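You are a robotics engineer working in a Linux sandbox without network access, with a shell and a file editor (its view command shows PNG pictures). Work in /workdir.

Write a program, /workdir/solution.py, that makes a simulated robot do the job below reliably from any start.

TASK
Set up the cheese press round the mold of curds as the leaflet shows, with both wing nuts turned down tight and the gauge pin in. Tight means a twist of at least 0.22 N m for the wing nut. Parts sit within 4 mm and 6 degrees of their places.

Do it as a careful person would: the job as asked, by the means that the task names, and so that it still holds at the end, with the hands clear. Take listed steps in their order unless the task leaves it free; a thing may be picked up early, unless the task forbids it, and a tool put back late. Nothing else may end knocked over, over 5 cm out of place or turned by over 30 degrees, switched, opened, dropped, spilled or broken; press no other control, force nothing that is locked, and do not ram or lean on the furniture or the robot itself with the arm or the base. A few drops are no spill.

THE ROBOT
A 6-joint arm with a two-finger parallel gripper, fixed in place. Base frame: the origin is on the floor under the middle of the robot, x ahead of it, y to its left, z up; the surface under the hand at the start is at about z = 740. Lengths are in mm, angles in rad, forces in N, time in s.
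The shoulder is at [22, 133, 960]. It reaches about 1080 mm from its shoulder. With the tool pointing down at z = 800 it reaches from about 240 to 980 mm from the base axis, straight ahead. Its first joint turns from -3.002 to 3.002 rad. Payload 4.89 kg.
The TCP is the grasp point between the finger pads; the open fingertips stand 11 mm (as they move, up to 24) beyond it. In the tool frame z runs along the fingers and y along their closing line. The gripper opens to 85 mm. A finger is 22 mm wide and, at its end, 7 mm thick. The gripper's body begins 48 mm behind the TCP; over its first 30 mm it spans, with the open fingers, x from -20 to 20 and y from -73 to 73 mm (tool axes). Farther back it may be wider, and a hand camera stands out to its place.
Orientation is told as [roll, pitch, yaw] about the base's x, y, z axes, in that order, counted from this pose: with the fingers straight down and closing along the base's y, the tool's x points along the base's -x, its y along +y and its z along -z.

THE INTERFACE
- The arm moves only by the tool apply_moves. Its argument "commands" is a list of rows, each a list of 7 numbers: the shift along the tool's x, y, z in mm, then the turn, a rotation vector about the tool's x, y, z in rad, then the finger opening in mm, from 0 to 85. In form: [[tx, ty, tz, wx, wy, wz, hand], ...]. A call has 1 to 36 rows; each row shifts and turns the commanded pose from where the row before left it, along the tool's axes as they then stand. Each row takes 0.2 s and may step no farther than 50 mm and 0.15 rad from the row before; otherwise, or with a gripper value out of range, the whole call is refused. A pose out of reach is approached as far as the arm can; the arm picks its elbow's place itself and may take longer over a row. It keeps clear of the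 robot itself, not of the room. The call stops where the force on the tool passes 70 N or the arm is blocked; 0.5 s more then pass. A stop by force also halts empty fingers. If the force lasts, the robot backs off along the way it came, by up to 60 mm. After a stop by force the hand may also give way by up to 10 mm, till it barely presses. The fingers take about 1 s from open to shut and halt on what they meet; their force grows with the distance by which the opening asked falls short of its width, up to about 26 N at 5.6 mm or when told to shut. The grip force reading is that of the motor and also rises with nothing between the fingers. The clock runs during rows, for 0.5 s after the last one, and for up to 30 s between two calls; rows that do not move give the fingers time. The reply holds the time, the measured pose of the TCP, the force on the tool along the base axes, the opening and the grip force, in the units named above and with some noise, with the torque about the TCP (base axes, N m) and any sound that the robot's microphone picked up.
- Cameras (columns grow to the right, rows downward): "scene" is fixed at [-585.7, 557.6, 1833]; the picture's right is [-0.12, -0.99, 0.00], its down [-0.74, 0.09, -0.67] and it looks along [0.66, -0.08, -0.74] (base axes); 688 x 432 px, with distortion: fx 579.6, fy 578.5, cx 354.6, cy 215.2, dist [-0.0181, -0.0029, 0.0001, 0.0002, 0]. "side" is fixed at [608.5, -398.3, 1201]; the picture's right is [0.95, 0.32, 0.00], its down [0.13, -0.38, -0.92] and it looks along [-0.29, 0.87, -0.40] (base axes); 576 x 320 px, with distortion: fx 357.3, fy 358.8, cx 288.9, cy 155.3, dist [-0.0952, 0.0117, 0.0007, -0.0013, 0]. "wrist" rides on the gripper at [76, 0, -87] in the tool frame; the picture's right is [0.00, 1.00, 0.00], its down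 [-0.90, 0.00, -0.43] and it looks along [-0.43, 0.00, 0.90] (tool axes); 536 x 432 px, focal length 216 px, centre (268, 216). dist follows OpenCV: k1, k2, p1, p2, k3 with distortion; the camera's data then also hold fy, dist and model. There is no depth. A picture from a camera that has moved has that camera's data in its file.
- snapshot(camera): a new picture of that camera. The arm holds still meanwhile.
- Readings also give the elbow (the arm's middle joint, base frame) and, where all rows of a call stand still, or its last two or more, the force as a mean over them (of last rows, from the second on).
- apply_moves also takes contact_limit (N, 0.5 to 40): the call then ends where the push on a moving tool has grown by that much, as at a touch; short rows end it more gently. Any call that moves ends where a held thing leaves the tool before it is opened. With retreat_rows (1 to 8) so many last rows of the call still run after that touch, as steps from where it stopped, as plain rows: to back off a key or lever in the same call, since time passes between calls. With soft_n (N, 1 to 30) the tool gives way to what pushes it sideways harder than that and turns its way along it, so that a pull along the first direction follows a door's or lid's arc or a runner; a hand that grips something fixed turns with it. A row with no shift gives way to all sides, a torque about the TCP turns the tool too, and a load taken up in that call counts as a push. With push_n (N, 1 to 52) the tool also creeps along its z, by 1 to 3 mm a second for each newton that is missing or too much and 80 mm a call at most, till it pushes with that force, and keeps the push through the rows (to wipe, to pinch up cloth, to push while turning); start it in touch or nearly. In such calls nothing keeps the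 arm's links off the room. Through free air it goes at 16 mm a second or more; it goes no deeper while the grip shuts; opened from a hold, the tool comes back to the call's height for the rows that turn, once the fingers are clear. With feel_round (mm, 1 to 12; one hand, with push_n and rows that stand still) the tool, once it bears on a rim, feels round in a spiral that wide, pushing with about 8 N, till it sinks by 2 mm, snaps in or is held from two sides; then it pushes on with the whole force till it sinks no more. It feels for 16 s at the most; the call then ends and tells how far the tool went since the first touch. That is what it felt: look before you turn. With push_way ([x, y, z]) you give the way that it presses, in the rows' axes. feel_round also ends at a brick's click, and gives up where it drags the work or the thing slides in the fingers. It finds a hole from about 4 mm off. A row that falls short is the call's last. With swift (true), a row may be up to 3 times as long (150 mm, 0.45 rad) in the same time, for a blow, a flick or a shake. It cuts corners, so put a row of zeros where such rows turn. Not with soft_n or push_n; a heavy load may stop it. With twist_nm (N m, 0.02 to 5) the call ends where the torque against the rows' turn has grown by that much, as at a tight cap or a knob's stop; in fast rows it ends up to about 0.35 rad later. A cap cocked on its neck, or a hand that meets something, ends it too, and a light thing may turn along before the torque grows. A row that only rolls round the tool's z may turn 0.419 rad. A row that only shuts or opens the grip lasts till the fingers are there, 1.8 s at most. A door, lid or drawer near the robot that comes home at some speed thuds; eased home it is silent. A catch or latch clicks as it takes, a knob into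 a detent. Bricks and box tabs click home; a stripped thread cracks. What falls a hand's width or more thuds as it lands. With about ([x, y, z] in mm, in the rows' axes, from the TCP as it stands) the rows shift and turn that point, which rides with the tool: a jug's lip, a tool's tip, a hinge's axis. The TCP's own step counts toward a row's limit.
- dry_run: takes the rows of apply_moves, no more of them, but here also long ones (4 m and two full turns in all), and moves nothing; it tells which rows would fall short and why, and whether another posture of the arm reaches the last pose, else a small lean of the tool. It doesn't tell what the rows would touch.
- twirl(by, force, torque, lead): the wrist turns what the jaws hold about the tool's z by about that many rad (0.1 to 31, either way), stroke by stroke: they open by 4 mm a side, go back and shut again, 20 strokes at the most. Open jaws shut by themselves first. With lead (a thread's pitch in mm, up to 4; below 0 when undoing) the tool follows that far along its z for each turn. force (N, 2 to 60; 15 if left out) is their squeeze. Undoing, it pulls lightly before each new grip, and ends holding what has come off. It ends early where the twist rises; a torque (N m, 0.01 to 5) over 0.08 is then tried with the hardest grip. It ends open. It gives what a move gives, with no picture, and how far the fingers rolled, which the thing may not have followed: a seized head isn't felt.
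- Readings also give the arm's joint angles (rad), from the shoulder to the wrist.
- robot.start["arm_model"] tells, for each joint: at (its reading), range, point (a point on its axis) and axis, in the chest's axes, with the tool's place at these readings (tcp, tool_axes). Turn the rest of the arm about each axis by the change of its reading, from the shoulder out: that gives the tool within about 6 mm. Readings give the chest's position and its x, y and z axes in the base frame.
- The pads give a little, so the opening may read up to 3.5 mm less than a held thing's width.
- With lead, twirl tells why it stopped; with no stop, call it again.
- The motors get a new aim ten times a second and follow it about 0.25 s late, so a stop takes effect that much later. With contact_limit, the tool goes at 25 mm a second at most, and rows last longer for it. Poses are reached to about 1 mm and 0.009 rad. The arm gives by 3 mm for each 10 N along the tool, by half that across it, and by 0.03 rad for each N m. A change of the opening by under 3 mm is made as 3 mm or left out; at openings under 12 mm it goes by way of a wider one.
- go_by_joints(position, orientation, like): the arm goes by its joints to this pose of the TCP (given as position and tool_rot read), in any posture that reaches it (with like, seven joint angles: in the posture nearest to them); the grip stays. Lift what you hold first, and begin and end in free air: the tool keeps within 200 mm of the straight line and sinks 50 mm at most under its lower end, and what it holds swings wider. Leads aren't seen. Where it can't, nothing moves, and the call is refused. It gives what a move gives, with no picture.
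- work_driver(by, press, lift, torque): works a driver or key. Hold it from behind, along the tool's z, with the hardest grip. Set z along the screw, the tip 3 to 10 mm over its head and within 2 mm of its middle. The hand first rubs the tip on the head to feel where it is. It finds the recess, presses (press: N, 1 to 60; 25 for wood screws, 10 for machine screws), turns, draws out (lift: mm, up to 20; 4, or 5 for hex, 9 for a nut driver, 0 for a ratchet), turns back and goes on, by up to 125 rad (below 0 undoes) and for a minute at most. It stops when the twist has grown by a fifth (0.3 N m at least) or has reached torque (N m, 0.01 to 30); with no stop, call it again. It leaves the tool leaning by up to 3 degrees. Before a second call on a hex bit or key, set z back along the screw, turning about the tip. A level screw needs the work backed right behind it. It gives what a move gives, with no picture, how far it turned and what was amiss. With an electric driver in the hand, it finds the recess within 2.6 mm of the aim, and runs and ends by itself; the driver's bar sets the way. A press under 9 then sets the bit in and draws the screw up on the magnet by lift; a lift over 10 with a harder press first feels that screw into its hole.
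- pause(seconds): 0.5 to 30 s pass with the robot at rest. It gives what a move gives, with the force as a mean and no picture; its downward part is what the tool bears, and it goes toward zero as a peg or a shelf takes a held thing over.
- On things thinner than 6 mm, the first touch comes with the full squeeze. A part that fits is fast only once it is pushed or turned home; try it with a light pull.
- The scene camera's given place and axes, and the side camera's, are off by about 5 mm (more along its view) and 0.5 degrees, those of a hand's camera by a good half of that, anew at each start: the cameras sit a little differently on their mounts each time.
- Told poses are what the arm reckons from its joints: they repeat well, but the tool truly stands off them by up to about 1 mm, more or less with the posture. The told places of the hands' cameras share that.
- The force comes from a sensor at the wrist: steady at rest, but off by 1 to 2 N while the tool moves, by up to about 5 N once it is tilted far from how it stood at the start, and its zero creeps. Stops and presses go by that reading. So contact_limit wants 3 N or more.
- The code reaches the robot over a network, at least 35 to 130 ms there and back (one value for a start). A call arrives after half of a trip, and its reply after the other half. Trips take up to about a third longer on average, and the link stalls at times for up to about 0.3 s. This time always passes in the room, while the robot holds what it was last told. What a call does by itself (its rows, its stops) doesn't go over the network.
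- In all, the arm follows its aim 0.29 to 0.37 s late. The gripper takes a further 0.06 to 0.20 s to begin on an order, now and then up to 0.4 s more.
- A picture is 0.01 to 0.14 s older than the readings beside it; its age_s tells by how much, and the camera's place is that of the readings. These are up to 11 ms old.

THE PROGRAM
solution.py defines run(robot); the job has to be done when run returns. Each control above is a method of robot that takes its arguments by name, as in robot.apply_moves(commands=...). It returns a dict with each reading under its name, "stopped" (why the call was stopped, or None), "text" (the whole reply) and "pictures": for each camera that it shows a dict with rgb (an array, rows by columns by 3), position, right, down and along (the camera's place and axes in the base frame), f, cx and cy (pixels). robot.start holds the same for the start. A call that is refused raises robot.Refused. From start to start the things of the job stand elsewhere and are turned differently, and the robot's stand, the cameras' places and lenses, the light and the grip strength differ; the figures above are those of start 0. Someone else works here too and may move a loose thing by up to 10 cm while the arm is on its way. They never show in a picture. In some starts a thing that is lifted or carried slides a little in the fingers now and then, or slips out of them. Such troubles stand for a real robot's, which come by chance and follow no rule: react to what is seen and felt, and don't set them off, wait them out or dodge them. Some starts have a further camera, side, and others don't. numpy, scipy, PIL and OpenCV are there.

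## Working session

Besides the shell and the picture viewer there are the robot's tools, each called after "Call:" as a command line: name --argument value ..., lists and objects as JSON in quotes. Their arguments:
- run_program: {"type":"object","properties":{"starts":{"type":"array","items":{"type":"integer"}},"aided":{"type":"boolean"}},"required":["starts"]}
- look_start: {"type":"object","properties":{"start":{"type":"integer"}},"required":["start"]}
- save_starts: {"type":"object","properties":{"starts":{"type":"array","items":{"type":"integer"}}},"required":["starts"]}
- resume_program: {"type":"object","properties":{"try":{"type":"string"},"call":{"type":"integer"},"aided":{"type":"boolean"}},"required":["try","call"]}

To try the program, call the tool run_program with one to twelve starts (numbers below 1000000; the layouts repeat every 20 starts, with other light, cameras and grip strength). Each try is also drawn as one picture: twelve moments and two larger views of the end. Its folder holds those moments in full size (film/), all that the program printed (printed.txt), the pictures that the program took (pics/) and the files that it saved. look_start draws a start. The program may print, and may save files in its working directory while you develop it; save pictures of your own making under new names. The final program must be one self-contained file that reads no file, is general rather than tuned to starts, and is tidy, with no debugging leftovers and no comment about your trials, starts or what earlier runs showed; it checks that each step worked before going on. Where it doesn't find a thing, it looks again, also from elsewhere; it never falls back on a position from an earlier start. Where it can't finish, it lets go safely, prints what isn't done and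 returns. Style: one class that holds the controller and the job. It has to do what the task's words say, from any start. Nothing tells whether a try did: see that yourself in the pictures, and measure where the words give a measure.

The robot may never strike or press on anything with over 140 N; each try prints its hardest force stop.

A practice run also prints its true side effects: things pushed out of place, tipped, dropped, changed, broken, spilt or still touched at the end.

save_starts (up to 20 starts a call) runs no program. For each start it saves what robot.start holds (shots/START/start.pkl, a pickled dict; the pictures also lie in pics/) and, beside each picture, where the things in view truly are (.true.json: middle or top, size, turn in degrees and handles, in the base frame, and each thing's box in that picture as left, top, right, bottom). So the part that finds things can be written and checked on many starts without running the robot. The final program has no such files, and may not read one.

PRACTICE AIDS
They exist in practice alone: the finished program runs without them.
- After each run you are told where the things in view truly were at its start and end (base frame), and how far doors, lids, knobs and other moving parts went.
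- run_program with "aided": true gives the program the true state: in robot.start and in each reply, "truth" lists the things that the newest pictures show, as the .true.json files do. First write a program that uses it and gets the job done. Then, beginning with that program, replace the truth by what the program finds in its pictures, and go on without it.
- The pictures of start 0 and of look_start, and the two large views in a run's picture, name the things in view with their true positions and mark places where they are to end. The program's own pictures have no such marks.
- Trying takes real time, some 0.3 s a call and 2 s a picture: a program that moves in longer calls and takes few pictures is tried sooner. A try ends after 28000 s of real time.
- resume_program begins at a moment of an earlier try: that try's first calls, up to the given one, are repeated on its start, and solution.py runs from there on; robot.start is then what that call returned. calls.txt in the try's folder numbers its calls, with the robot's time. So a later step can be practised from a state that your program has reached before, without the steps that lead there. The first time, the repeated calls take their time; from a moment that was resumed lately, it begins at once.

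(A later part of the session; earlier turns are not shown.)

View /workdir/runs/042_start1104/film.png

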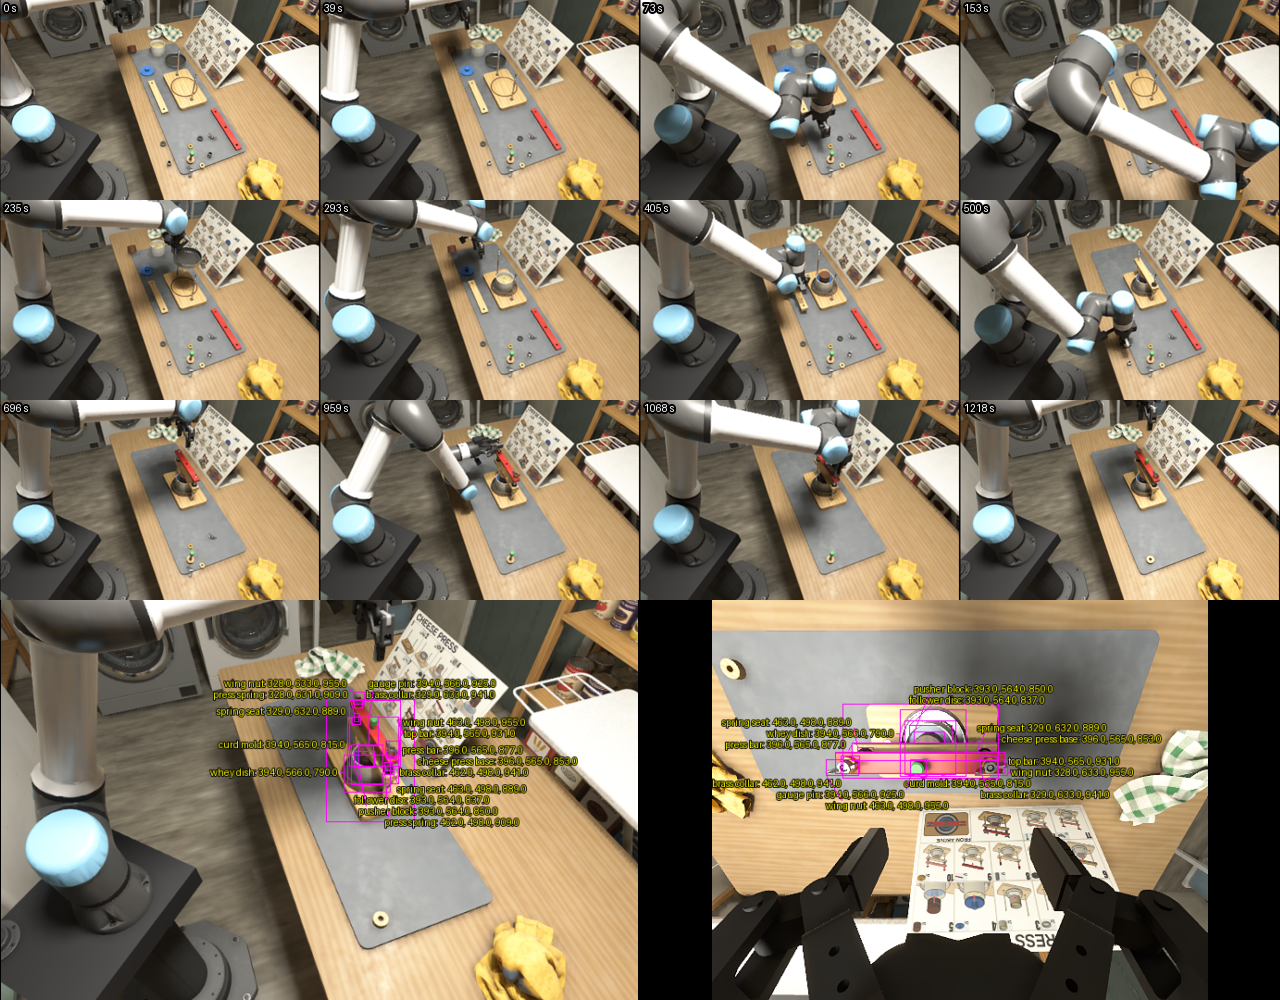

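```bash
cd /workdir; cat src/2_parts.py
```

```text
# ---------------------------------------------------------------------------- the parts and the hand

ROD_X, ROD_TOP, BOARD = 95.0, 176.0, 26.0     # the base's origin is the middle of its top face
MAT = 12.0                                    # the mat's thickness
PITCH, HUB = 1.25, 16.6                       # of a nut's thread, and the width of its hub
RUN = 5 * 2 * np.pi                           # about how far a nut turns from its rod's tip to its seat
TIGHT, PEAK = 0.8, 1.3                        # N m; the collar's friction takes up much of the twist
STIFFNESS = 11.0                              # N m per rad, of the hand against a seated nut
SHOULDER = 31.0                               # how far under a rod's tip its thread ends

STEPS = [   # part, its place along the base, its height over the board, how far it is lowered in, its guide
    SimpleNamespace(kind=kind, x=x, height=height, drop=drop, guide=guide)
    for kind, places, height, drop, guide in [
        ("dish", [0], 11.7, 3, "base"),
        ("mold", [0], 37, 3, "dish"),
        ("follower", [0], 58.7, 25, "mold"),
        ("pusher", [0], 73, 19, "follower"),
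        ("press bar", [0], 100, 84, "rod"),
        ("seat", [ROD_X, -ROD_X], 112, 68, "rod"),
        ("spring", [ROD_X, -ROD_X], 132, 60, "rod"),
        ("top bar", [0], 154, 28, "rod"),
        ("collar", [ROD_X, -ROD_X], 164, 16, "rod"),
        ("nut", [ROD_X, -ROD_X], 182.5, 4, "rod"),
        ("pin", [0], 180, 52, "top bar")]
    for x in places]


def wing(side):
    corners = [(7.5, -7.7), (17, -4.5), (21, 3), (19.7, 9.8), (15.7, 10.3), (7.5, 1.0)]
    return prism(corners, -1.5, 1.5, np.c_[side * X, Z, -side * Y])


PARTS = {
    "base": shape([box((-130, 130), (-75, 75), (-BOARD, 0), 9), tube(66.3, 71.7, 0, 3)]
                  + [tube(0, 4, 0, ROD_TOP - 1, x) for x in (-ROD_X, ROD_X)], 5.0,
                  [(r, z, x) for x in (-ROD_X, ROD_X) for r, z in ((8, 2), (3, ROD_TOP))]),
    "dish": shape([tube(62, 65, -11, 11), tube(0, 63, -11, -8), tube(46, 49, -9, -5)], 4.0),
    "mold": shape([tube(42, 45, -32.5, 32.5), tube(0, 42, -32.5, 7)], 3.0),
    "follower": shape([tube(0, 40.8, -14.5, -6.5), tube(0, 12.5, -6.5, 14)], 2.5),
    "pusher": shape([tube(0, 27, -18, 18.5)], 2.5),
    "press bar": shape([box((-115, 115), (-17, 17), (-8, 8))], 4.0, [(4.6, 8, x) for x in (-ROD_X, ROD_X)]),
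    "seat": shape([tube(4.8, 12.7, -3.2, 3.2)], 1.5),
    "spring": shape([tube(6.2, 8.5, -15, 15)], 1.5, [(8.5, z, 0) for z in range(-12, 13, 3)]),
    "top bar": shape([box((-115, 115), (-14, 14), (-6, 6))], 4.0, [(4.6, 6, -ROD_X), (5.5, 6, 0), (4.6, 6, ROD_X)]),
    "collar": shape([tube(4.8, 10.6, -3.3, 3.3)], 1.5),
    "nut": shape([tube(4, 8.3, -10.5, 1.5), wing(1), wing(-1)], 1.5),
    "pin": shape([tube(0, 4.2, -73, -5), tube(0, 9, -5, 5.5)], 2.0, [(7.3, 7, 0)]),
    "stand": shape([tube(5.5, 16.5, -7, 7)], 2.0),
    "rod": shape([tube(0, 4, -60, -1)], 1.5, [(3, 0, 0)]),
    "mat": shape([box((-420, 420), (-160, 160), (-MAT, 0), 12)], 12.0),
    "leaflet": shape([box((-250, 250), (0, 6), (0, 300))], 20.0),
}


def fingertip(opening):
    """How far the fingertips stand beyond the TCP at this opening."""
    return np.sqrt(57.1 ** 2 - (opening / 2 - 5) ** 2) - 32.2


@lru_cache(maxsize=None)
def hand(opening):
    """The solids of the hand in the tool frame, and points on those that may come near a top."""
    tip, half = fingertip(opening), opening / 2
    solids = [box((38, 99), (-14, 14), (-124, -82)), box((-54, -28), (-16, 16), (-117, -80)),
              tube(0, 40, -200, -97), box((-20, 20), (-43, 43), (-98, -48))]
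    for side in (1, -1):
        solids += [box((-11, 11), (side * half, side * (half + 7)), (tip - 38, tip)),
                   box((-8, 8), (side * (half + 5), side * (half + 14)), (tip - 38, tip - 9)),
                   box((-19, 19), (side * half, side * (half + 33)), (-50, tip - 36)),
                   box((-19, 19), (side * 10, side * max(66, half + 33)), (-92, -48))]
    return SimpleNamespace(solids=solids, skin=np.vstack([rims(solid, 3.0) for solid in solids])[:, :3])


def open_pads():
    """The open finger pads, with the edges of them that the hand camera sees."""
    solids, edges = [], []
    for side in (1, -1):
        near, far, back, tip = side * 42.65, side * 49.3, -26.2, 10.3
        solids.append(box((-11, 11), (near, far), (back, tip)))
        path = [(-11, near, -12), (-11, near, tip), (11, near, tip), (11, far, tip),
                (11, far, back), (11, near, back), (11, near, tip)]
        edges += [line(a, b, 1.3) for a, b in zip(path, path[1:])]
    return shape(solids, 1.3, edges=edges)


def pinch(centre, closing, approach, width, depth, least=0.3, direct=True):
    """A way to take a part: the fingertips go so deep, and at least so deep, past the middle of the contacts.

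    Only a direct pinch leaves the part free to be put in its place.
    """
    return SimpleNamespace(frame=pose(centre, np.c_[np.cross(closing, approach), closing, approach]),
                           width=width, depth=depth, least=least, direct=direct)


def across(z, width, depth):
    """The pinches across a round part."""
    return [pinch(z * Z, way, -Z, width, depth) for way in ROUND]


def endways(z, width, approach):
    """The pinches of a part's two ends."""
    return [pinch(z * Z, side * Z, approach, width, 6, -3, False) for side in (1, -1)]


PADS = open_pads()
PLAIN_SPRING = shape(PARTS["spring"].solids, 1.5)     # without the coils, which from close by suggest a slant
ROUND = [bearing(angle) for angle in np.radians(np.arange(0, 360, 15))]
PINCHES = {
    "dish": [pinch(63.5 * side * way + 4 * Z, way, -Z, 4, 6) for way in ROUND for side in (1, -1)],
    "mold": [pinch(43.5 * side * way + 22 * Z, way, -Z, 4, 10) for way in ROUND for side in (1, -1)],
    "follower": across(5, 25, 8),
    "pusher": across(10, 54, 8),
    "press bar": [pinch(x * X, side * Y, -Z, 34, 6) for x in (0, 12, -12, 24, -24) for side in (1, -1)],
    "seat": across(0, 25.6, 6) + endways(0, 8, X),
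    "spring": across(4, 17, 7) + endways(0, 32, X),
    "top bar": [pinch(x * X, side * Y, -Z, 28, 5) for x in (0, 12, -12, 24, -24) for side in (1, -1)],
    "collar": across(0, 21.6, 6) + endways(0, 8, X),
    "nut": ([pinch(3.5 * Z, side * X, -Z, 42, 6) for side in (1, -1)] + endways(-2.5, 15, Y)
            + [pinch(-4.5 * Z, side * Y, -Z, HUB, 5, -1, False) for side in (1, -1)]),
    "pin": across(0, 18, 6),
}
LARGE = ("dish", "mold", "follower", "press bar", "top bar", "pusher")
SMALL = ("seat", "spring", "collar", "nut", "pin")
BARS = ("press bar", "top bar")
RINGS = ("seat", "collar")
REVERSIBLE = RINGS + ("spring",)


def make_thing(kind, frame):
    """A part at a pose. Once it is in place it gets its step; the rest is a nut's progress."""
    return SimpleNamespace(kind=kind, part=PARTS[kind], pose=frame, step=None, turned=0.0, stiff=False, tight=False)


def resting(height, tilt=0, step=360, span=360, rolls=(0,)):
    """Poses of a part whose middle is so high over a top, with its axis tilted by so many degrees."""
    return [pose(height * Z, turn(yaw * Z) @ turn(np.radians(tilt) * X) @ turn(np.radians(roll) * Z))
            for yaw in np.radians(np.arange(0, span, step)) for roll in rolls]


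RESTING = {     # how each part may lie about; the first pose is the upright one
    "mat": resting(MAT),
    "base": resting(BOARD),
    "dish": resting(11),
    "mold": resting(32.5),
    "follower": resting(14.5) + resting(12, 14, 45),
    "pusher": resting(19) + resting(15, 21, 45),
    "press bar": resting(8),
    "top bar": resting(6),
    "pin": resting(73) + resting(9, 86, 6),
    "seat": resting(4) + resting(12.5, 48, 30) + resting(13, 90, 22.5, 180),
    "collar": resting(4) + resting(11, 48, 30) + resting(11, 90, 22.5, 180),
    "spring": resting(16) + resting(14, 68, 30),
    "nut": (resting(10.5, 0, 15, 180) + resting(8.5, 90, 15, rolls=(0, 18, -18)) + resting(9.5, 90, 30, rolls=(40, -40))
            + resting(8, 128, 15) + resting(10.5, 180, 15, 180)),
}
TELLTALE = {"mat": 0, "base": 1, "dish": 11, "mold": 32.5, "follower": -6.5, "pusher": 18.5,
            "press bar": 8, "top bar": 6, "pin": 6}       # the level of the edges that give a part away
```

```bash
cd /workdir; cat src/7_hands.py
```

```text
    # ------------------------------------------------------------------------ taking things

    def grasps(self, thing, direct):
        """The free ways to take a thing, best first: directly for its place, or just to lay it aside."""
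        pinches = [way for way in PINCHES[thing.kind] if way.direct or not direct]
        everything, found = np.vstack([self.obstacles(thing), self.mat_edge()]), []
        points = everything[np.linalg.norm(everything - thing.pose[:3, 3], axis=1) < 260]
        small = thing.kind in SMALL
        sway = 180 if small else 30 if thing.kind == "pusher" else 15
        for way, twist in product(pinches, np.radians(np.arange(-sway, min(sway + 1, 180), 15))):
            frame = thing.pose @ way.frame @ pose(axes=turn(twist * Y))
            slope = np.arcsin(np.clip(frame[2, 1], -1, 1))
            skew = np.clip(slope, -0.33, 0.33) if thing.kind == "nut" and way.direct else 0.0
            axes = turn(skew * unit(np.cross(Z, frame[:3, 1]))) @ frame[:3, :3]
            lean = angle_between(axes[:, 2], -Z)
            lying_nut = thing.kind == "nut" and way.direct and thing.pose[2, 2] < 0.5
            if lean > (0.14 if lying_nut else 0.85) or small and abs(slope - skew) > 0.45:
                continue
            if lying_nut:
                axes = swing(axes[:, 2], -Z) @ axes
            for aside, play in product((0, 4, -4, 7, -7) if small else [0], (12, 7)):
                beyond = way.depth + way.width / 2 * abs(np.sin(skew))
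                tool = pose(frame[:3, 3] - axes @ (aside, 0, fingertip(way.width) - beyond), axes)
                openings = (way.width, way.width + play)
                short = max(0, 0.6 - min(self.headroom(tool, w) for w in openings)) / np.cos(lean)
                if short > way.depth - way.least:
                    continue
                tool = tool @ pose(-short * Z)
                gap = min(self.clearance(tool @ pose(-back * Z), openings[1], points) for back in (0, 20))
                if gap > 1.0:
                    cost = (lean + (0.7 * direct if small else 2) * abs(twist) + 0.5 * (not way.direct)
                            + 0.25 * max(0, 3 - way.depth + short) + 0.008 * aside ** 2 + 0.15 * (play < 12)
                            + 0.2 * max(0, 6 - gap) + 0.03 * max(0, 18 - gap)
                            + 0.02 * abs(way.frame[0, 3]) * (thing.kind in BARS)
                            + 0.008 * max(0, np.hypot(*carry(tool, -250 * Z)[:2]) - 850)
                            + 0.05 * angle_between(-axes[:, 0], tool[:3, 3] * (1, 1, 0))
                            + sum(abs((tool - other) * (20, 20, 20, 1)).max() < 5 for other in self.failed))
                    found.append(SimpleNamespace(tool=tool, width=way.width, opening=openings[1], cost=cost))
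        for grasp in sorted(found, key=lambda grasp: grasp.cost):
            before = grasp.tool @ pose(-STANDOFF * Z)
            if (self.clearance(before, grasp.opening, points) > 1.0
                    and all(self.arm_is_free(self.posture(tool), everything) for tool in (grasp.tool, before))):
                yield grasp

    def pick(self, thing, grasp):
        """Takes a thing, after a last look at it, and lifts it a little."""
        self.failed.append(grasp.tool)
        self.opening = grasp.opening
        self.travel(grasp.tool @ pose(-STANDOFF * Z))
        views = self.among([self.view()], thing.pose[:3, 3], thing)
        frame = fit(thing.part, thing.pose, views, (2, 2, 0.1, 0.01, 0.01, 0.03))
        if agreement(thing.part, frame, views) < 0.25 or flat_distance(frame[:3, 3], thing.pose[:3, 3]) > 3:
            raise Setback(f"the {thing.kind} is no longer where it was")
        goal, thing.pose = frame @ inverse(thing.pose) @ grasp.tool, frame
        self.reach(goal, grasp)
        self.set_fingers(grasp.width - 9)
        if not -3.6 < self.reading["grip_width"] - grasp.width < 2.5:
            raise Setback(f"the {thing.kind} is not properly between the fingers")
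        tool = self.tool()
        squared = pose(tool[:3, 3], swing(tool[:3, 1], goal[:3, 1]) @ tool[:3, :3])
        self.held, self.grip, self.width = thing, inverse(squared) @ frame, self.reading["grip_width"]
        self.grip[1, 3] = (inverse(goal) @ frame)[1, 3]
        if self.feel(30 * Z, 10.0, 15.0):
            if self.holding():
                self.glide(tool)
                self.let_go()
            raise Setback(f"the {thing.kind} doesn't come along")
        self.failed.pop()

    def reach(self, goal, grasp):
        """Brings the open fingers gently round a thing; where they have to go low, they feel for the floor."""
        room, shut = self.headroom(grasp.tool, grasp.opening), self.headroom(grasp.tool, grasp.width)
        low = shut < 1.5
        if not self.feel(carry(goal, -9 * Z) - self.tool()[:3, 3], 3.0, 5.0):
            self.align(goal @ pose(-7 * Z))
            touched = self.feel(7 * goal[:3, 2]) or low and self.feel(-(room + 3) * Z)
            if (goal[:3, 3] - self.tool()[:3, 3]) @ goal[:3, 2] < 2.5:
                if touched or low:
                    self.shift((room - shut + 0.5) * Z)
                return
        raise Setback("something is in the way of the fingers")

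    def take(self, step):
        """Gets a step's part into the fingers, in a grip from which it can be put in its place."""
        for _ in range(4):
            thing = self.find(step.kind)
            slot = self.slot(step)
            failures = sum(flat_distance(tool[:3, 3], thing.pose[:3, 3]) < 20 for tool in self.failed)
            if failures % 3 == 2 and self.push_clear(thing):
                continue
            for grasp in islice(self.grasps(thing, direct=True), 16):
                if self.placings(thing, inverse(grasp.tool) @ thing.pose, grasp.width, slot):
                    return self.pick(thing, grasp)
            grasp = next(self.grasps(thing, direct=False), None)
            if grasp:
                self.pick(thing, grasp)
                self.lay_aside()
            elif not self.push_clear(thing):
                break
        raise Setback(f"no grip on the {step.kind} would do")

    def push_clear(self, thing):
        """Pushes a small thing that lies in a tight spot into the open; tells whether there was a way to."""
        place, points, own = thing.pose[:3, 3], self.obstacles(thing), carry(thing.pose, thing.part.skin)
        room = cKDTree(np.vstack([points, self.mat_edge()])[:, :2])
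        ways = sorted(ROUND, key=lambda way: -room.query(place[:2] + 35 * way[:2])[0])
        for way, side in product(ways[:12] * (thing.kind in SMALL), (1, -1)):
            behind_it = place + (((own - place) @ way).min() - 16) * way
            tools = [pose(behind_it + along * way, tool_axes(heading(side * way))) for along in range(0, 41, 8)]
            start = shifted(tools[0], (2 - min(self.headroom(tool, 12) for tool in tools)) * Z)
            if (start[2, 3] - fingertip(12) < own[:, 2].max() - 3
                    and self.floor(own + 35 * way).max() <= self.floor(place[None])[0]
                    and all(self.clearance(shifted(start, along * way), 12, points) > 3 for along in (0, 20, 40))
                    and self.arm_is_free(self.posture(start), points)):
                self.opening = 12.0
                self.travel(shifted(start, 30 * Z))
                if not self.feel(-30 * Z, 2.0):
                    self.feel(40 * way, 2.0)
                    thing.pose = shifted(thing.pose, 35 * way)
                self.shift(30 * Z)
                self.failed.append(pose(place))
                return True
        return False

    def let_go(self, play=12.0, back=35.0):
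        """Opens the fingers and draws them back."""
        thing, tool = self.held, self.tool()
        thing.pose = tool @ self.grip
        self.held = self.grip = None
        self.set_fingers(self.width + play)
        self.shift(-back * tool[:3, 2], 12.0)

    def lay_aside(self):
        """Lays the held thing on a free spot of the mat, where it is easy to take again."""
        thing, points = self.held, self.obstacles()
        axes = DOWN @ self.grip[:3, :3]
        axis = axes[:, 2]
        if thing.kind in REVERSIBLE and axis[2] < 0.3 * axis[0]:
            axis = -axis
        upright = axis[2] > 0.6 or thing.kind not in SMALL or thing.kind in RINGS and abs(axis[1]) < 0.5
        tilt = rotvec(swing(axis, Z if upright else axis * (1, 1, 0) - 0.2 * X * abs(axis[2])))
        if thing.kind != "nut" or abs(axes[1, 1]) < 0.7:        # held by its hub, a nut would land on one wing
            axes = turn(tilt / max(1, np.linalg.norm(tilt))) @ axes
        margin = min(thing.part.radius + 25, 140)
        spots = chart(self.mat.pose, (420 - margin, 160 - margin), 20.0).cells.reshape(-1, 3)
        room = cKDTree(points[:, :2]).query(spots[:, :2])[0] - thing.part.radius
        merit = np.minimum(room, 70) - 0.03 * np.linalg.norm(spots - self.tool()[:3, 3], axis=1)
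        for spot, swerve in product(spots[np.argsort(-merit)[:30]], (0, 0.8, -0.8, 1.6, -1.6, 2.4, -2.4, 3.1)):
            front = (axes @ inverse(self.grip)[:3, :3])[:, 0] if upright else -axes[:, 2]
            laid = pose(spot, turn((heading(-spot) - heading(front) + swerve) * Z) @ axes)
            tool = shifted(laid, (spot[2] - carry(laid, thing.part.skin)[:, 2].min()) * Z) @ inverse(self.grip)
            over = shifted(tool, (10 + max(0, -self.headroom(tool, self.width))) * Z)
            if (self.clearance(tool, self.width + 12, points, self.grip) > 8
                    and self.arm_is_free(self.posture(tool), points) and self.way_to(over)):
                self.travel(over)
                self.feel(-16 * Z)
                self.shift(Z)
                return self.let_go()
        raise Setback(f"no free spot for the {thing.kind}")

    # ------------------------------------------------------------------------ putting things in place

    def slot(self, step):
        """Where a step's part is to sit: as near the middle as the things that guide it allow."""
        guides = self.known(step.guide)
        if step.guide == "rod":
            guides = [make_thing("rod", self.base.pose @ pose((x, 0, ROD_TOP)))
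                      for x in ([step.x] if step.x else [-ROD_X, ROD_X])]
        ideal = self.base.pose @ pose((step.x, 0, step.height))
        off = (np.mean([guide.pose[:3, 3] for guide in guides], axis=0) - ideal[:3, 3]) * (1, 1, 0)
        off -= unit(off) * min(1.0, np.linalg.norm(off))
        return SimpleNamespace(pose=shifted(ideal, off), drop=step.drop, guides=guides)

    def placings(self, thing, grip, width, slot):
        """Tool poses that bring a thing in this grip down to a slot, best first.

        Each comes with how far above its seat the thing has to be let go. A level tool has its
        camera below or beside it, which keeps the wrist on the robot's side of the press.
        """
        points, found = self.obstacles(thing), []
        spins = (0, np.pi) if thing.kind in BARS else np.radians(np.arange(0, 360, 15))
        flips = (0, np.pi) if thing.kind in REVERSIBLE else (0,)
        most = max(2, slot.drop - (5 if thing.kind in RINGS else 22))
        shorts = [short for short in (0, 1.5, 3, 6, 9, 10.5, 15, 18, 24) if short < most]
        for spin, flip in product(spins, flips):
            tool = slot.pose @ pose(axes=turn(spin * Z) @ turn(flip * X)) @ inverse(grip)
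            joints = self.posture(tool) if tool[2, 2] < 0.25 and tool[2, 0] < 0.85 else None
            if joints is None or self.posture(shifted(tool, (slot.drop + HOVER) * Z)) is None:
                continue
            for short in shorts:
                raised = shifted(tool, short * Z)
                gap = min(self.clearance(raised, w, points) for w in (width, width + 12))
                if gap > 0.8 and self.arm_is_free(arm_joints(self.arm, raised, joints), points):
                    cost = (0.03 * short + 0.05 * max(0, 10 - gap) + angle_between(tool[:3, 2], -Z)
                            + 0.1 * np.abs(joints - self.joints()).max() + np.cos(joints[4]) ** 2)
                    found.append(SimpleNamespace(tool=tool, short=short, cost=cost))
                    break
        return sorted(found, key=lambda placing: placing.cost)

    def study_grip(self, view, original):
        """How the held thing sits in the fingers, and whether that is news.

        Clutter behind it can feign a slide, so the original grip stays in the running.
        """
        part = PLAIN_SPRING if self.held.kind == "spring" else self.held.part
        frame, views, axes = view.tool @ self.grip, [behind(view, [], 1)], view.tool[:3, :3]
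        kept, unmoved = (fit(part, view.tool @ grip, views, (1.0, 0.3, 0.1, 0.01, 0.01, 0.01), axes)
                         for grip in (self.grip, original))
        shifts, rough = grid(12, 1.0)[:, [0, 2, 1]] @ axes.T, []
        for angle in np.arange(-0.5, 0.51, 0.1):
            swung = view.tool @ pose(axes=turn(angle * Y)) @ self.grip
            swung = shifted(swung, (frame - swung)[:3, 3] * (self.held.kind in SMALL))
            scores = sweep(part, swung, views, shifts, 1.3) - 0.004 * np.linalg.norm(shifts, axis=1)
            rough.append((scores.max() - 0.15 * abs(angle), shifted(swung, shifts[scores.argmax()])))
        slid = fit(part, max(rough, key=lambda item: item[0])[1], views, (3, 0.3, 3, 0.01, 0.1, 0.01), axes)
        best = max((kept, 0), (unmoved, 0.01), (slid, 0.12), key=lambda one: agreement(part, one[0], views) - one[1])[0]
        if self.held.kind in BARS:
            best = slid_along(part, best, views, axes)
        return inverse(view.tool) @ best, best is not kept

    def study_slot(self, slot, view):
        """Corrects a slot by the edges that are to guide the held thing, as seen from above."""
        offs = []
        for guide in slot.guides:
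            views = self.among([view], guide.pose[:3, 3], self.base, guide)
            frame = fit(guide.part, guide.pose, views, (1, 1, 0.05, 1e-3, 1e-3, 0.003))
            trusted = view.tool[2, 2] < -0.7 and agreement(guide.part, frame, views) > 0.3
            offs.append((frame - guide.pose)[:3, 3] * trusted)
        spin = (offs[-1] - offs[0]) @ self.base.pose[:3, 1] / (2 * ROD_X)
        if abs(spin) > 0.006:       # the base's turn is known better than that, so one rod is misread
            offs, spin = [min(offs, key=np.linalg.norm)], 0.0
        slot.pose = nudged(slot.pose, np.r_[np.mean(offs, axis=0), 0, 0, spin])

    def shows_press(self, view):
        """Whether a view shows the base and all that is on it where they were."""
        stack = [self.base] + [thing for thing in self.things if thing.step]
        return sum(evidence(thing.part, thing.pose, self.among([view], thing.pose[:3, 3], thing))
                   for thing in stack) > 0

    def aim(self, step):
        """Carries the held thing over its slot; returns that slot and the placing that fits what is seen."""
        thing, original, followed = self.held, self.grip, False
        for _ in range(6):
            slot = self.slot(step)
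            placing = next(iter(self.placings(thing, self.grip, self.width, slot)), None)
            if placing is None or thing.kind in BARS and abs(self.grip[0, 3]) > 30:      # it would tip on the rods
                break
            own = inverse(slot.pose) @ placing.tool @ self.grip
            hover = shifted(placing.tool, (slot.drop + HOVER) * Z + 32 * placing.tool[:3, 1] * (thing.kind in BARS))
            over_rods = self.base.pose[2, 3] + ROD_TOP + 15 - carry(hover @ self.grip, thing.part.skin)[:, 2].min()
            for lift in (over_rods, 0) if over_rods > 15 else (0,):
                self.travel(shifted(hover, lift * Z))
                view = self.view()
                grip, has_slid = self.study_grip(view, original)
                if has_slid:
                    self.grip = grip
                    break
                if not followed and not self.shows_press(view):
                    self.follow_base()
                    followed = True
                    break
            else:
                self.study_slot(slot, view)
                self.grip, placing.tool = grip, slot.pose @ own @ inverse(grip)
                return slot, placing
        raise Setback(f"the {thing.kind} can't be brought to its place")

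    def tap(self, seated, start, end):
        """Comes down over a pose, from one height above it toward another, till it touches.

        Returns the height that is left, and the way that the touch has pushed the hand aside.
        """
        rise = seated[2, 3] + start - self.tool()[2, 3]
        if rise > 1:
            self.shift(rise * Z)
        self.align(shifted(seated, start * Z))
        tool, force, depths = self.tool(), self.force(), [1]
        while depths[-1] < start - end - 0.5:
            depths.append(depths[-1] + (2 if 8 < depths[-1] < start - end - 8 else 1))
        self.send([shifted(tool, -depth * Z) for depth in depths], contact_limit=4.0)
        aside = (self.tool() - tool)[:3, 3] + 0.15 * (self.force() - force)
        return self.tool()[2, 3] - seated[2, 3], aside[:2]

    def lower(self, slot, placing):
        """Feels the held thing's way down to its seat, by taps at the likeliest places."""
        kind, seated = self.held.kind, placing.tool
        rim, end = slot.drop, placing.short or -1.5
        free = rim - SHOULDER - (24 if kind in BARS else 4)     # past a rod's thread it slides home by itself
        enough = max(placing.short + min(2, rim / 2), free)
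        self.align(shifted(seated, (rim + 12) * Z))
        if kind == "nut":       # it sinks so little that the rod's tip has to be felt first
            rim = self.tap(shifted(seated, 4.5 * seated[:3, 1]), rim + 6, rim - 7)[0]
            end, enough = rim - 5, rim - 2
        spins = np.array([-1, 0, 1] if kind in BARS else [0])
        taps = np.vstack([grid(3.3, 1.0) + (*(seated[:2, 3].round() - seated[:2, 3]), spin) for spin in spins])
        holes = np.vstack([grid(3.6, 0.5) + spin * Z for spin in np.unique(np.r_[spins, spins / 2])])
        apart = holes - taps[:, None]
        misses = (np.linalg.norm(apart[..., :2], axis=2) + 0.8 * abs(apart[..., 2])) / (1.7 if kind == "spring" else 1)
        chances = np.exp(-0.5 * ((holes / (1.3, 1.3, 0.7)) ** 2).sum(1))
        start, tried, patience, zero = rim + 4, [], 5, self.reading["torque"][2]
        while len(tried) < 24 and patience:
            best = (np.exp(-(misses / 0.9) ** 2) @ chances).argmax()
            tool = nudged(seated, np.r_[taps[best, :2], 0, 0, 0, taps[best, 2] * SMALLEST[5]])
            left, aside = self.tap(tool, start, end)
            if left <= enough or not self.holding():
                return
            tried.append((left, tool))
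            chances *= 1 - 0.95 * np.exp(-(misses[best] / 1.0) ** 4)
            if np.linalg.norm(aside) > 0.45:
                chances *= np.where(apart[best, :, :2] @ aside > 0, 1, 0.7 if kind in BARS else 0.3)
            twist = self.reading["torque"][2] - zero
            if abs(twist) > 0.1:
                chances *= np.where(apart[best, :, 2] * twist > 0, 1, 0.3)
            if rim - left > min(slot.drop / 4, 4):
                chances *= np.where(misses[best] < 1.7, 1, 0.02)
            patience -= patience < 5 or rim - left > min(slot.drop / 4, 4) or slot.drop < 4
            start = rim + 4 if kind == "spring" else min(left + 4, rim + 4)
        if patience < 5:        # it has found its way in, but sticks: back to where it went deepest
            left = self.tap(min(tried, key=lambda item: item[0])[1], start, end)[0]
        if patience == 5 or kind == "nut" and left > enough:
            raise Setback(f"the {kind} doesn't go in")

    def check(self, thing, slot):
        """Looks whether a thing that was let go has come to rest in its slot."""
        place = slot.pose[:3, 3]
        views = self.among(self.look_at(place, ((0, 55), (0, -55))), place, thing)
        if not views:
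            raise Setback(f"the {thing.kind} can't be looked at")
        spins = np.arange(0, np.pi, 0.26) if thing.kind == "nut" else [0]
        seat = pose(place, levelled(thing.pose)[:3, :3])
        fits = [fit(thing.part, seat @ pose(axes=turn(spin * Z)), views, (1.5, 1.5, 0.7, 0.02, 0.02, 0.3))
                for spin in spins]
        caught = [fit(thing.part, shifted(seat, z * Z), views, (2, 2, 2, 0.1, 0.1, 0.3))
                  for z in np.arange(6, slot.drop + 4, 4.0)]
        scores = [agreement(thing.part, frame, views) for frame in fits] + [
            agreement(thing.part, frame, views) - 0.1 for frame in caught]
        thing.pose = (fits + caught)[np.argmax(scores)]
        off = thing.pose[:3, 3] - place
        if max(scores) < 0.3 or np.hypot(*off[:2]) > 3 or abs(off[2]) > 3:
            raise Setback(f"the {thing.kind} is not in its place")
        thing.pose = levelled(shifted(thing.pose, -off[2] * Z))

    def install(self, step):
        """Does one of the leaflet's steps."""
        self.take(step)
        thing = self.held
        slot, placing = self.aim(step)
        try:
            self.lower(slot, placing)
        except Setback:
            if self.holding():      # what slips out just here may well have fallen into its place
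                raise
        self.let_go()
        self.check(thing, slot)
        thing.step, thing.turned = step, 0.0
        if thing.kind == "nut":
            self.turn_down(thing)
```

```bash
cd /workdir; cat src/5_control.py
```

```text
# ---------------------------------------------------------------------------- the controller and the job

class CheesePress:
    """Drives the robot through the leaflet's steps."""

    def __init__(self, robot):
        self.robot, self.reading = robot, robot.start
        model = robot.start["arm_model"]
        self.turning = [i for i, axis in enumerate(model["axis"]) if any(axis)]
        at, limits, points, axes = (np.array(model[key], float)[self.turning]
                                    for key in ("at", "range", "point", "axis"))
        self.arm = SimpleNamespace(
            at=at, limits=limits, points=points, axes=unit(axes),
            chest=pose(robot.start["chest position"], np.transpose(robot.start["chest axes"])),
            tool=pose(model["tcp"], Rotation.from_matrix(np.transpose(model["tool_axes"])).as_matrix()))
        self.opening = 85.0             # as last asked for
        self.table = 740.0              # the height of the table's top
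        self.base = self.mat = None
        self.things = []                # all that is known to stand about
        self.held = self.grip = None    # the thing in the fingers, and its pose in the tool frame
        self.width = 0.0                # the opening that was read on taking it
        self.failed = []                # tool poses of grasps that didn't work
        self.vantages = [(0, 0), (70, 70), (70, -70)]
        self.mount = inverse(self.tool()) @ told_camera(robot.start["pictures"]["wrist"])
        self.mount_error = np.eye(4)

    # ------------------------------------------------------------------------ moving

    def tool(self):
        roll, pitch, yaw = self.reading["tool_rot"]
        return pose(self.reading["position"], tool_axes(yaw, pitch, roll))

    def joints(self):
        return np.array(self.reading["joint angles"], float)[self.turning]

    def force(self):
        return np.array(self.reading.get("mean force", self.reading["ft_force"]))

    def send(self, poses, rest=0, **options):
        """Runs through poses, then stands still for some rows; tells why the call stopped, if it did."""
        rows, last = [], self.tool()
        for target in poses:
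            step = inverse(last) @ target
            rows.append(np.r_[step[:3, 3], rotvec(step), self.opening].round(6).tolist())
            last = target
        rows += [[0.0] * 6 + [float(self.opening)]] * rest
        for first in range(0, len(rows), 36):
            self.reading = self.robot.apply_moves(commands=rows[first:first + 36], **options)
            notes = [key for key in self.reading if "out of reach" in key or "leant on" in key]
            stop = self.reading["stopped"] or "; ".join(notes)
            if stop:
                return stop
        return None

    def follow(self, poses):
        """Runs through poses in free air and comes to rest."""
        stop = self.send(poses, rest=1)
        if stop:
            raise Setback(stop)

    def glide(self, goal, step=40.0, **options):
        """A straight move."""
        return self.send(poses_between(self.tool(), goal, step), **options)

    def shift(self, by, step=40.0, **options):
        return self.glide(shifted(self.tool(), by), step, **options)

    def align(self, goal):
        """A short straight move that ends as near its goal as the arm's smallest steps allow."""
        self.follow(poses_between(self.tool(), goal))
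        miss = np.r_[goal[:3, 3] - self.tool()[:3, 3], rotvec(goal @ inverse(self.tool()))]
        steps = np.round(0.9 * miss / SMALLEST)
        if steps.any():
            self.glide(nudged(self.tool(), steps * SMALLEST))

    def feel(self, by, step=1.0, limit=4.0):
        """A slow move that ends at a touch; tells whether it did."""
        return bool(self.shift(by, step, contact_limit=limit))

    def roll(self, angle, lead=0.0, step=0.4, **options):
        """Lets the fingers move, then rolls the tool about its z, following a thread of this lead."""
        return self.send([self.tool() @ pose(lead * part / (2 * np.pi) * Z, turn(part * Z))
                          for part in np.linspace(0, angle, 2 + int(abs(angle) / step))], **options)

    def set_fingers(self, opening):
        self.opening = float(np.clip(opening, 0, 85))
        self.send([], rest=1)

    def holding(self):
        return self.reading["grip_width"] > self.opening + 1.5

    # ------------------------------------------------------------------------ keeping clear

    def obstacles(self, *ignore):
        """Points on all the things that the arm has to keep off."""
        return np.vstack([[(0, 0, -1e4)]] + [
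            carry(thing.pose, thing.part.skin) for thing in self.others(self.held, *ignore)])

    def others(self, *ignore):
        return [thing for thing in self.things if not any(thing is other for other in ignore)]

    def mat_edge(self):
        """Points just under the mat's upper edge."""
        return carry(self.mat.pose, rims(self.mat.part.solids[0], 3.0, [-1.0])[:, :3])

    def floor(self, points):
        """The height of the board, the mat or the table under each point."""
        height = np.full(len(points), self.table)
        for thing in (self.mat, self.base):
            local = carry(inverse(thing.pose), points) * (1, 1, 0) - 5 * Z
            height[distance_to(thing.part.solids[:1], local) < 1.0] = thing.pose[2, 3]
        return height

    def headroom(self, tool, opening):
        """How far the hand is above the floor under it."""
        points = carry(tool, hand(round(opening)).skin)
        return (points[:, 2] - self.floor(points)).min()

    def clearance(self, tool, opening, points, grip=None):
        """The narrowest gap between the points and the hand, with its load if a grip is given."""
        near = carry(inverse(tool), points[np.linalg.norm(points - tool[:3, 3], axis=1) < 210])
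        gaps = distance_to(hand(round(opening)).solids, near)
        if grip is not None:
            gaps = np.minimum(gaps, distance_to(self.held.part.solids, carry(inverse(grip), near)))
        return gaps.min(initial=60.0)

    def arm_is_free(self, joints, points, margin=12.0):
        """Whether joint angles are within their limits and keep the arm's links off everything."""
        if not self.within_limits(joints):
            return False
        middles, radii = arm_balls(self.arm, joints)
        lowest = (middles[:, 2] - radii).min() - margin
        high = points[points[:, 2] > lowest]
        too_near = len(high) and (cKDTree(high).query(middles)[0] < radii + margin).any()
        return lowest > self.table + MAT and not too_near

    def within_limits(self, joints, margin=0.02):
        """Also keeps the wrist from lining up, and the elbow from folding it into the robot's body."""
        return joints is not None and bool(
            ((joints > self.arm.limits[:, 0] + margin) & (joints < self.arm.limits[:, 1] - margin)).all()
            and abs(np.sin(joints[4])) > 0.25 and joints[2] < 2.72 - 2 * margin)

    def posture(self, tool):
        """The joint angles for a pose, elbow up as at the start, or None where it is out of reach."""
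        joints = self.arm.at.copy()
        start = arm_pose(self.arm, joints)[0]
        joints[0] += heading(tool[:3, 3]) - heading(start[:3, 3])
        start = arm_pose(self.arm, joints)[0]
        level = pose(tool[:3, 3], swing(start[:3, 2], tool[:3, 2]) @ start[:3, :3])
        for stage in poses_between(start, level, 300)[2::3] + [level]:
            joints = arm_joints(self.arm, stage, joints)
            if joints is None:
                return None
        joints[5] = (joints[5] + rotvec(inverse(level) @ tool)[2] + np.pi) % (2 * np.pi) - np.pi
        return joints if self.within_limits(joints, 0.1) else None

    def way_up(self, end, height, slant):
        """Poses from one end of a way up to a height; at the end of the arm's reach they slant toward the robot."""
        rise = self.table + height - end[2, 3]
        if rise <= 0:
            return [end]
        knee, top = [end], shifted(end, rise * Z)
        if slant and self.posture(top) is None:
            if rise > 30 and self.posture(shifted(end, 45 * Z)) is not None:
                knee.append(shifted(end, 30 * Z))
            top = shifted(top, -slant * rise * bearing(heading(end[:3, 3])))
        return knee + poses_between(knee[-1], top) + [top]

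    def way_to(self, goal):
        """Poses of a free way to a goal: up, across and down."""
        start, points = self.tool(), self.obstacles()
        openings = {round(self.reading["grip_width"])} | (set() if self.held else {round(self.opening)})

        def gap(tool):
            return min(self.clearance(tool, opening, points, self.grip) for opening in openings)

        def free(way, margin):
            joints = self.joints()
            for before, tool in zip([start] + way, way):
                joints = arm_joints(self.arm, tool, joints)
                upright = min(flat_distance(tool[:3, 3], end[:3, 3]) for end in (start, goal)) < 1
                if (not self.arm_is_free(joints, points, 6.0) or gap(tool) < (least if upright else margin)
                        or gap(shifted(tool, (before - tool)[:3, 3] / 2)) < least):
                    return False
            return True

        least = min(5.0, gap(start) - 1.5, gap(goal) - 1.5)
        for (margin, slant), height in product(((16, 0), (16, 0.7), (16, 0.3), (8, 0.3), (8, 0.7)),
                                               (125, 190, 260, 310, 370)):
            up, down = self.way_up(start, height, slant), self.way_up(goal, height, slant)[::-1]
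            for long_way in (False, True):
                way = up[1:] + poses_between(up[-1], down[0], long_way=long_way) + down[1:]
                if free(way, margin):
                    return way
        return None

    def travel(self, goal):
        """Goes through free air to a pose and comes to rest there."""
        way = self.way_to(goal)
        if way is None:
            raise Setback("no free way for the arm")
        self.follow(way)

    # ------------------------------------------------------------------------ looking

    def snap(self, camera="wrist"):
        return self.robot.snapshot(camera=camera)["pictures"][camera]

    def view(self, picture=None):
        """A calibrated view of the hand camera, with the tool's pose at that moment."""
        picture = self.snap() if picture is None else picture
        told = told_camera(picture)
        tool = told @ inverse(self.mount)
        load = (self.held.part.solids, tool @ self.grip) if self.held else ([], tool)
        view = make_view(picture, told @ self.mount_error,
                         [(hand(round(self.reading["grip_width"])).solids[3:], tool), load])
        view.tool = tool
        return view

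    def among(self, views, place, *ignore):
        """The views with the known things around a place in the way."""
        near = [(thing.part.solids, thing.pose) for thing in self.others(self.held, *ignore) + [self.mat]
                if flat_distance(thing.pose[:3, 3], place) < thing.part.radius + 110]
        return [behind(view, near) for view in views]

    def look_at(self, place, spots=((70, 0), (-5, 65), (-5, -65)), lowest=105):
        """Views of a place from above; each spot is where it is to lie along the tool's x and y."""
        if not self.held:
            self.opening = 85.0
        views, points = [], self.obstacles()
        for spot in spots:
            for lift, swerve in product((0, 40, 85, 145), (0, 0.7, -0.7, 1.5, -1.5, 2.3, -2.3)):
                axes = tool_axes(heading(self.base.pose[:3, 1]) + swerve)
                tool = pose(place + (lowest + lift) * Z - axes @ (*spot, 0), axes)
                if (self.clearance(tool, 85, points, self.grip) > 18
                        and self.arm_is_free(self.posture(tool), points) and self.way_to(tool)):
                    self.travel(tool)
                    views.append(self.view())
                    break
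        return views
```

```bash
cd /workdir; cat src/6_search.py; cat tdev.py; cat chk.sh
```

```text
    # ------------------------------------------------------------------------ getting one's bearings

    def spot(self, kind, views, area, floor):
        """The base or the mat as it best suits the views of an area."""
        fits = [fit(PARTS[kind], frame, views, LEVEL, reaches=(4, 3, 2, 1.4, 1))
                for frame in likely_poses(kind, views, area, floor)]
        return max((self.judged(kind, facing_away(frame), views) for frame in fits), key=lambda thing: thing.seen)

    def find_base(self):
        """Finds the base roughly: in the scene camera's picture, or else from above."""
        self.shift(max(0, self.table + 350 - self.tool()[2, 3]) * Z)
        high, area = self.tool(), chart(pose(), (1100, 1100), 4.0)
        for angle in (None, 0, 0.6, -0.6, 1.2, -1.2):
            if angle is not None:
                self.travel(pose(axes=turn(angle * Z)) @ high)
            picture = self.snap("scene" if angle is None else "wrist")
            self.base = self.spot("base", [make_view(picture, told_camera(picture))], area, self.table + MAT)
            if self.base.sure:
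                self.things = [self.base]
                return
        raise Setback("the base is nowhere to be seen")

    def calibrate_camera(self):
        """Finds the base exactly, and on it the hand camera's true pose; returns the views taken."""
        pictures, mounts, away = [], [], heading(self.base.pose[:3, 1])
        self.opening = 85.0
        for yaw, pitch in ((1.5, 0), (-1.5, 0), (0, -0.4), (0, 0.35)):
            self.travel(pose(carry(self.base.pose, (0, -70, 282)), tool_axes(away + yaw, pitch)))
            pictures.append(self.snap())
            mounts.append(inverse(self.tool()) @ told_camera(pictures[-1]))
        mount = np.mean(mounts, axis=0)
        self.mount = pose(mount[:3, 3], Rotation.from_matrix(mount[:3, :3]).as_matrix())
        self.mount_error = np.eye(4)
        views = [self.view(picture) for picture in pictures]
        calibrate_roughly(views)
        self.base.pose = self.spot("base", views, chart(self.base.pose, (280, 240), 3.0), self.table + MAT).pose
        calibrate(views, self.base)
        if min(agreement(self.base.part, self.base.pose, [view]) for view in views) < 0.5:
            raise Setback("the hand camera's pictures of the base don't agree")
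        self.touch_board()
        calibrate(views, self.base)
        self.mount_error = inverse(told_camera(pictures[0])) @ views[0].camera
        return views

    def touch_board(self):
        """Feels how high the base's top is."""
        self.opening = 20.0
        self.travel(pose(carry(self.base.pose, (0, 0, 50)), tool_axes(heading(self.base.pose[:3, 1]))))
        touched = self.feel(-45 * Z)
        top = self.tool()[2, 3] - fingertip(20)
        self.shift(40 * Z)
        if not touched:
            raise Setback("the base's top can't be felt")
        self.base.pose[2, 3], self.table = top, top - BOARD - MAT

    def survey(self, views):
        """Finds the mat and all the parts."""
        mat = self.spot("mat", views, chart(self.base.pose, (560, 320), 4.0), self.table)
        if not mat.sure:
            raise Setback("the mat is nowhere to be seen")
        self.mat, frame = mat, mat.pose
        self.things.append(make_thing("leaflet", frame @ pose((-110, 195, -MAT), turn(-0.52 * X))))
        views += self.overview()
        self.mat.pose = fit(self.mat.part, frame, views, LEVEL)
        self.search(LARGE + SMALL, views)
        self.things.sort(key=lambda thing: -thing.pose[:3, 3] @ frame[:3, 0])     # of two alike, each to its nearer rod

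    def overview(self):
        """Views of the whole mat and the table round it, each time from other places."""
        self.vantages = self.vantages[1:] + self.vantages[:1]
        return [view for x in (-330, -170, 20, 220, 400)
                for view in self.look_at(carry(self.mat.pose, (x, -70, 0)), self.vantages[-1:], 235)]

    def follow_base(self):
        """Finds the base anew, with all that is on it; tells whether it has moved."""
        before = self.base.pose
        views = self.look_at(before[:3, 3], ((-40, 90), (-40, -90)), 300)
        stack, fits = [thing for thing in self.things if thing.step], []
        for frame in likely_poses("base", views, chart(before, (280, 240), 3.0), self.table + MAT):
            frame = facing_away(frame)
            blockers = [(thing.part.solids, frame @ inverse(before) @ thing.pose) for thing in stack]
            masked = [behind(view, blockers) for view in views]
            frame = fit(self.base.part, frame, masked, LEVEL)
            fits.append((agreement(self.base.part, frame, masked), frame))
        seen, frame = max(fits, key=lambda item: item[0])
        if seen < 0.35:
            raise Setback("the base is no longer to be seen")
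        rods = np.array([ROD_X * X, -ROD_X * X])
        moved = np.linalg.norm(carry(frame, rods) - carry(before, rods), axis=1).max() > 2
        if moved:
            for thing in stack + [self.base]:
                thing.pose = frame @ inverse(before) @ thing.pose
        return moved

    # ------------------------------------------------------------------------ finding things

    def known(self, kind):
        return [thing for thing in self.things if thing.kind == kind]

    def missing(self, kinds):
        return [kind for kind in kinds if len(self.known(kind)) < sum(step.kind == kind for step in STEPS)]

    def unmasked(self, views):
        """The views without what the known things hide."""
        blockers = [(thing.part.solids, thing.pose) for thing in self.others(self.held) + [self.mat]]
        return [behind(view, blockers) for view in views]

    def best_views(self, views, place, count=4):
        """The nearest of the views that show a place, with the known things in the way."""
        probes = place + grid(10, 10)
        views = [view for view in self.among(views, place) if visible(view, probes).mean() > 0.5]
        return sorted(views, key=lambda view: np.linalg.norm(view.camera[:3, 3] - place))[:count]

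    def judged(self, kind, frame, views):
        """A thing at a pose, with how well the views bear it out."""
        thing = make_thing(kind, frame)
        thing.seen, thing.evidence = agreement(thing.part, frame, views), evidence(thing.part, frame, views)
        if kind in SMALL + BARS:
            second = sorted(evidence(thing.part, frame, [view]) for view in views)[-2]
            crossed = cross_evidence(thing.part, frame, views) > (0 if kind == "spring" else 4.5)
            thing.sure = thing.evidence > 24 and second > 15 and crossed
        else:
            thing.sure = thing.seen > 0.42
        if kind in BARS:
            thing.sure = thing.sure and thing.seen > 0.55 and is_red(frame, views) == (kind == "top bar")
        return thing

    def identify(self, kind, views, guess, reach, rests=None):
        """A thing of this kind as it best suits the views, near a level guess of where it rests.

        It is taken to stand or lie squarely on a floor, unless it plainly leans.
        """
        place, part = guess[:3, 3] * (1, 1, 0), PARTS[kind]
        floors = np.unique(self.floor(place + grid(part.radius + 4, part.radius / 2)))
        guesses = [pose(place + floors[-1] * Z, guess[:3, :3]) @ rest for rest in rests or RESTING[kind]]
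        frame = best_pose(part, guesses, views, np.vstack([grid(reach, 2.0) + z * Z for z in floors - floors[-1]]))
        free, axis = self.judged(kind, frame, views), frame[:3, 2]
        if abs(axis[2]) > 0.4:
            square, slack = pose((*frame[:2, 3], 0), turn(heading(frame[:3, 0]) * Z)) @ RESTING[kind][0], LEVEL
        else:
            square, slack = pose(frame[:3, 3] * (1, 1, 0), swing(axis, axis * (1, 1, 0)) @ frame[:3, :3]), LYING
            square[2, 3] = -carry(square, part.skin)[:, 2].min()
        squares = [fit(part, shifted(square, z * Z), views, slack, turn(heading(axis) * Z))
                   for z in floors if free.evidence > 10]
        if kind == "spring":
            squares = [frame for frame in squares if slack is LEVEL] + [
                fit(part, lying_spring(views, place + z * Z), views, (0.3, 0.3, 0.01, 1e-3, 1e-3, 0.01))
                for z in floors]
        best = max([free] + [self.judged(kind, frame, views) for frame in squares],
                   key=lambda thing: thing.evidence * (0.8 if thing is free else 1))
        best.sure &= all(flat_distance(carry(self.base.pose, x * X), best.pose[:3, 3]) > 10 for x in (-ROD_X, ROD_X))
        return best

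    def scan_large(self, views, area):
        """Takes note of the missing parts that the views show standing upright in an area."""
        for kind in self.missing(LARGE + ("pin",)):
            found = []
            for guess in likely_poses(kind, self.unmasked(views), area, self.table + MAT, 6):
                near = self.best_views(views, guess[:3, 3] + 8 * Z)
                if len(near) > 1:
                    found.append(self.identify(kind, near, guess, 10, RESTING[kind][:1] * (kind == "pin")))
            found = [thing for thing in found if thing.sure]
            if found:
                self.things.append(max(found, key=lambda thing: thing.evidence))
                if kind == "pin" and not self.known("stand"):
                    self.things.append(make_thing("stand", pose(carry(self.things[-1].pose, -66 * Z))))

    def leads(self, views, area, *hints):
        """Places where the views show something small that isn't known, or not by the time it comes up."""
        z = self.floor(area.cells.reshape(-1, 3)).reshape(area.cells.shape[:2]) + 6
        for place in (*hints, *likely_places(self.unmasked(views), area, z)):
            if np.linalg.norm(self.obstacles() - place, axis=1).min() > 9:
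                yield place

    def scan(self, views, place):
        """Takes note of the missing parts that close views show around a place."""
        self.scan_large(views, chart(pose(place), (230, 230)))
        for lead in islice(self.leads(views, chart(pose(place, self.mat.pose[:3, :3]), (135, 135), 3.0), place), 9):
            near = self.best_views(views, lead)
            if not self.missing(SMALL) or len(near) < 2:
                continue
            kinds = [kind for kind in SMALL if kind != "pin" or self.missing([kind])]
            for reach, least in ((8, 0), (18, 36)) if lead is place else ((8, 0),):
                best = max((self.identify(kind, near, pose(lead), reach) for kind in kinds),
                           key=lambda thing: thing.evidence)
                if best.sure and best.evidence > least:
                    self.things.append(best)
                    break

    def search(self, kinds, views):
        """Follows up an overview with close looks, till no part of these kinds is missing."""
        area, visited = chart(self.mat.pose @ pose(-40 * Y), (540, 210), 3.0), []
        self.scan_large(views, area)
        for place in self.leads(views, area):
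            if not self.missing(kinds):
                return
            if all(flat_distance(place, other) > 25 for other in visited):
                visited.append(place)
                close = self.look_at(place)
                if len(close) > 1:
                    self.scan(close, place)

    def find(self, kind):
        """A part of this kind that is still to be placed, just as it lies now."""
        for _ in range(4):
            if all(thing.step for thing in self.known(kind)):
                self.search([kind], self.overview())
            old = next((thing for thing in self.known(kind) if not thing.step), None)
            if old is None:
                break
            place = old.pose[:3, 3]
            views = self.look_at(place)
            self.things = self.others(old)
            if len(views) > 1:
                near = self.among(views, place)
                lying = self.identify(kind, near, pose(place, turn(heading(old.pose[:3, 0]) * Z)), 6)
                as_was = self.judged(kind, fit(old.part, old.pose, near), near)
                thing = max((lying, as_was), key=lambda one: (one.sure, one.evidence * (1 if one is lying else 0.7)))
                if thing.sure:
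                    self.things.append(thing)
                    return thing
                self.scan(views, place)
        raise Setback(f"the {kind} is nowhere to be seen")

import sys; sys.path.insert(0,"/workdir")
import devlib
def run(robot):
    devlib.drive(globals(),robot,limit=9500,most=14)
for r in "$@"; do echo == $r; L=runs/$r/log.txt
grep -o "{'[a-z][^}]*}$" $L | grep -v "mean force" | sed 's/[0-9.]\+/N/g' | sort | uniq -c | cut -c1-200
grep -v '^  #' $L | grep -E 'FAILED|push_clear|lay_aside|follow_base [0-9.]* True|study_grip [a-z ]* True| lower [a-z ]* [1-9]' | grep -vE 'study_grip (dish|pusher)' | cut -c1-130
grep -v '^  #' $L | grep stroke | tail -2 | cut -c1-100
grep ' check ' $L | awk '{printf "%s ", $0}' | sed 's/#[0-9]* check //g; s/\[[^]]*\]//g; s/ - / /g; s/  */ /g'; echo
grep ' find ' $L | grep -v FAILED | sed 's/#[0-9]* find //; s/\[.*//' | awk '{printf "%s:%d ", $1, $NF}'; echo
done
```

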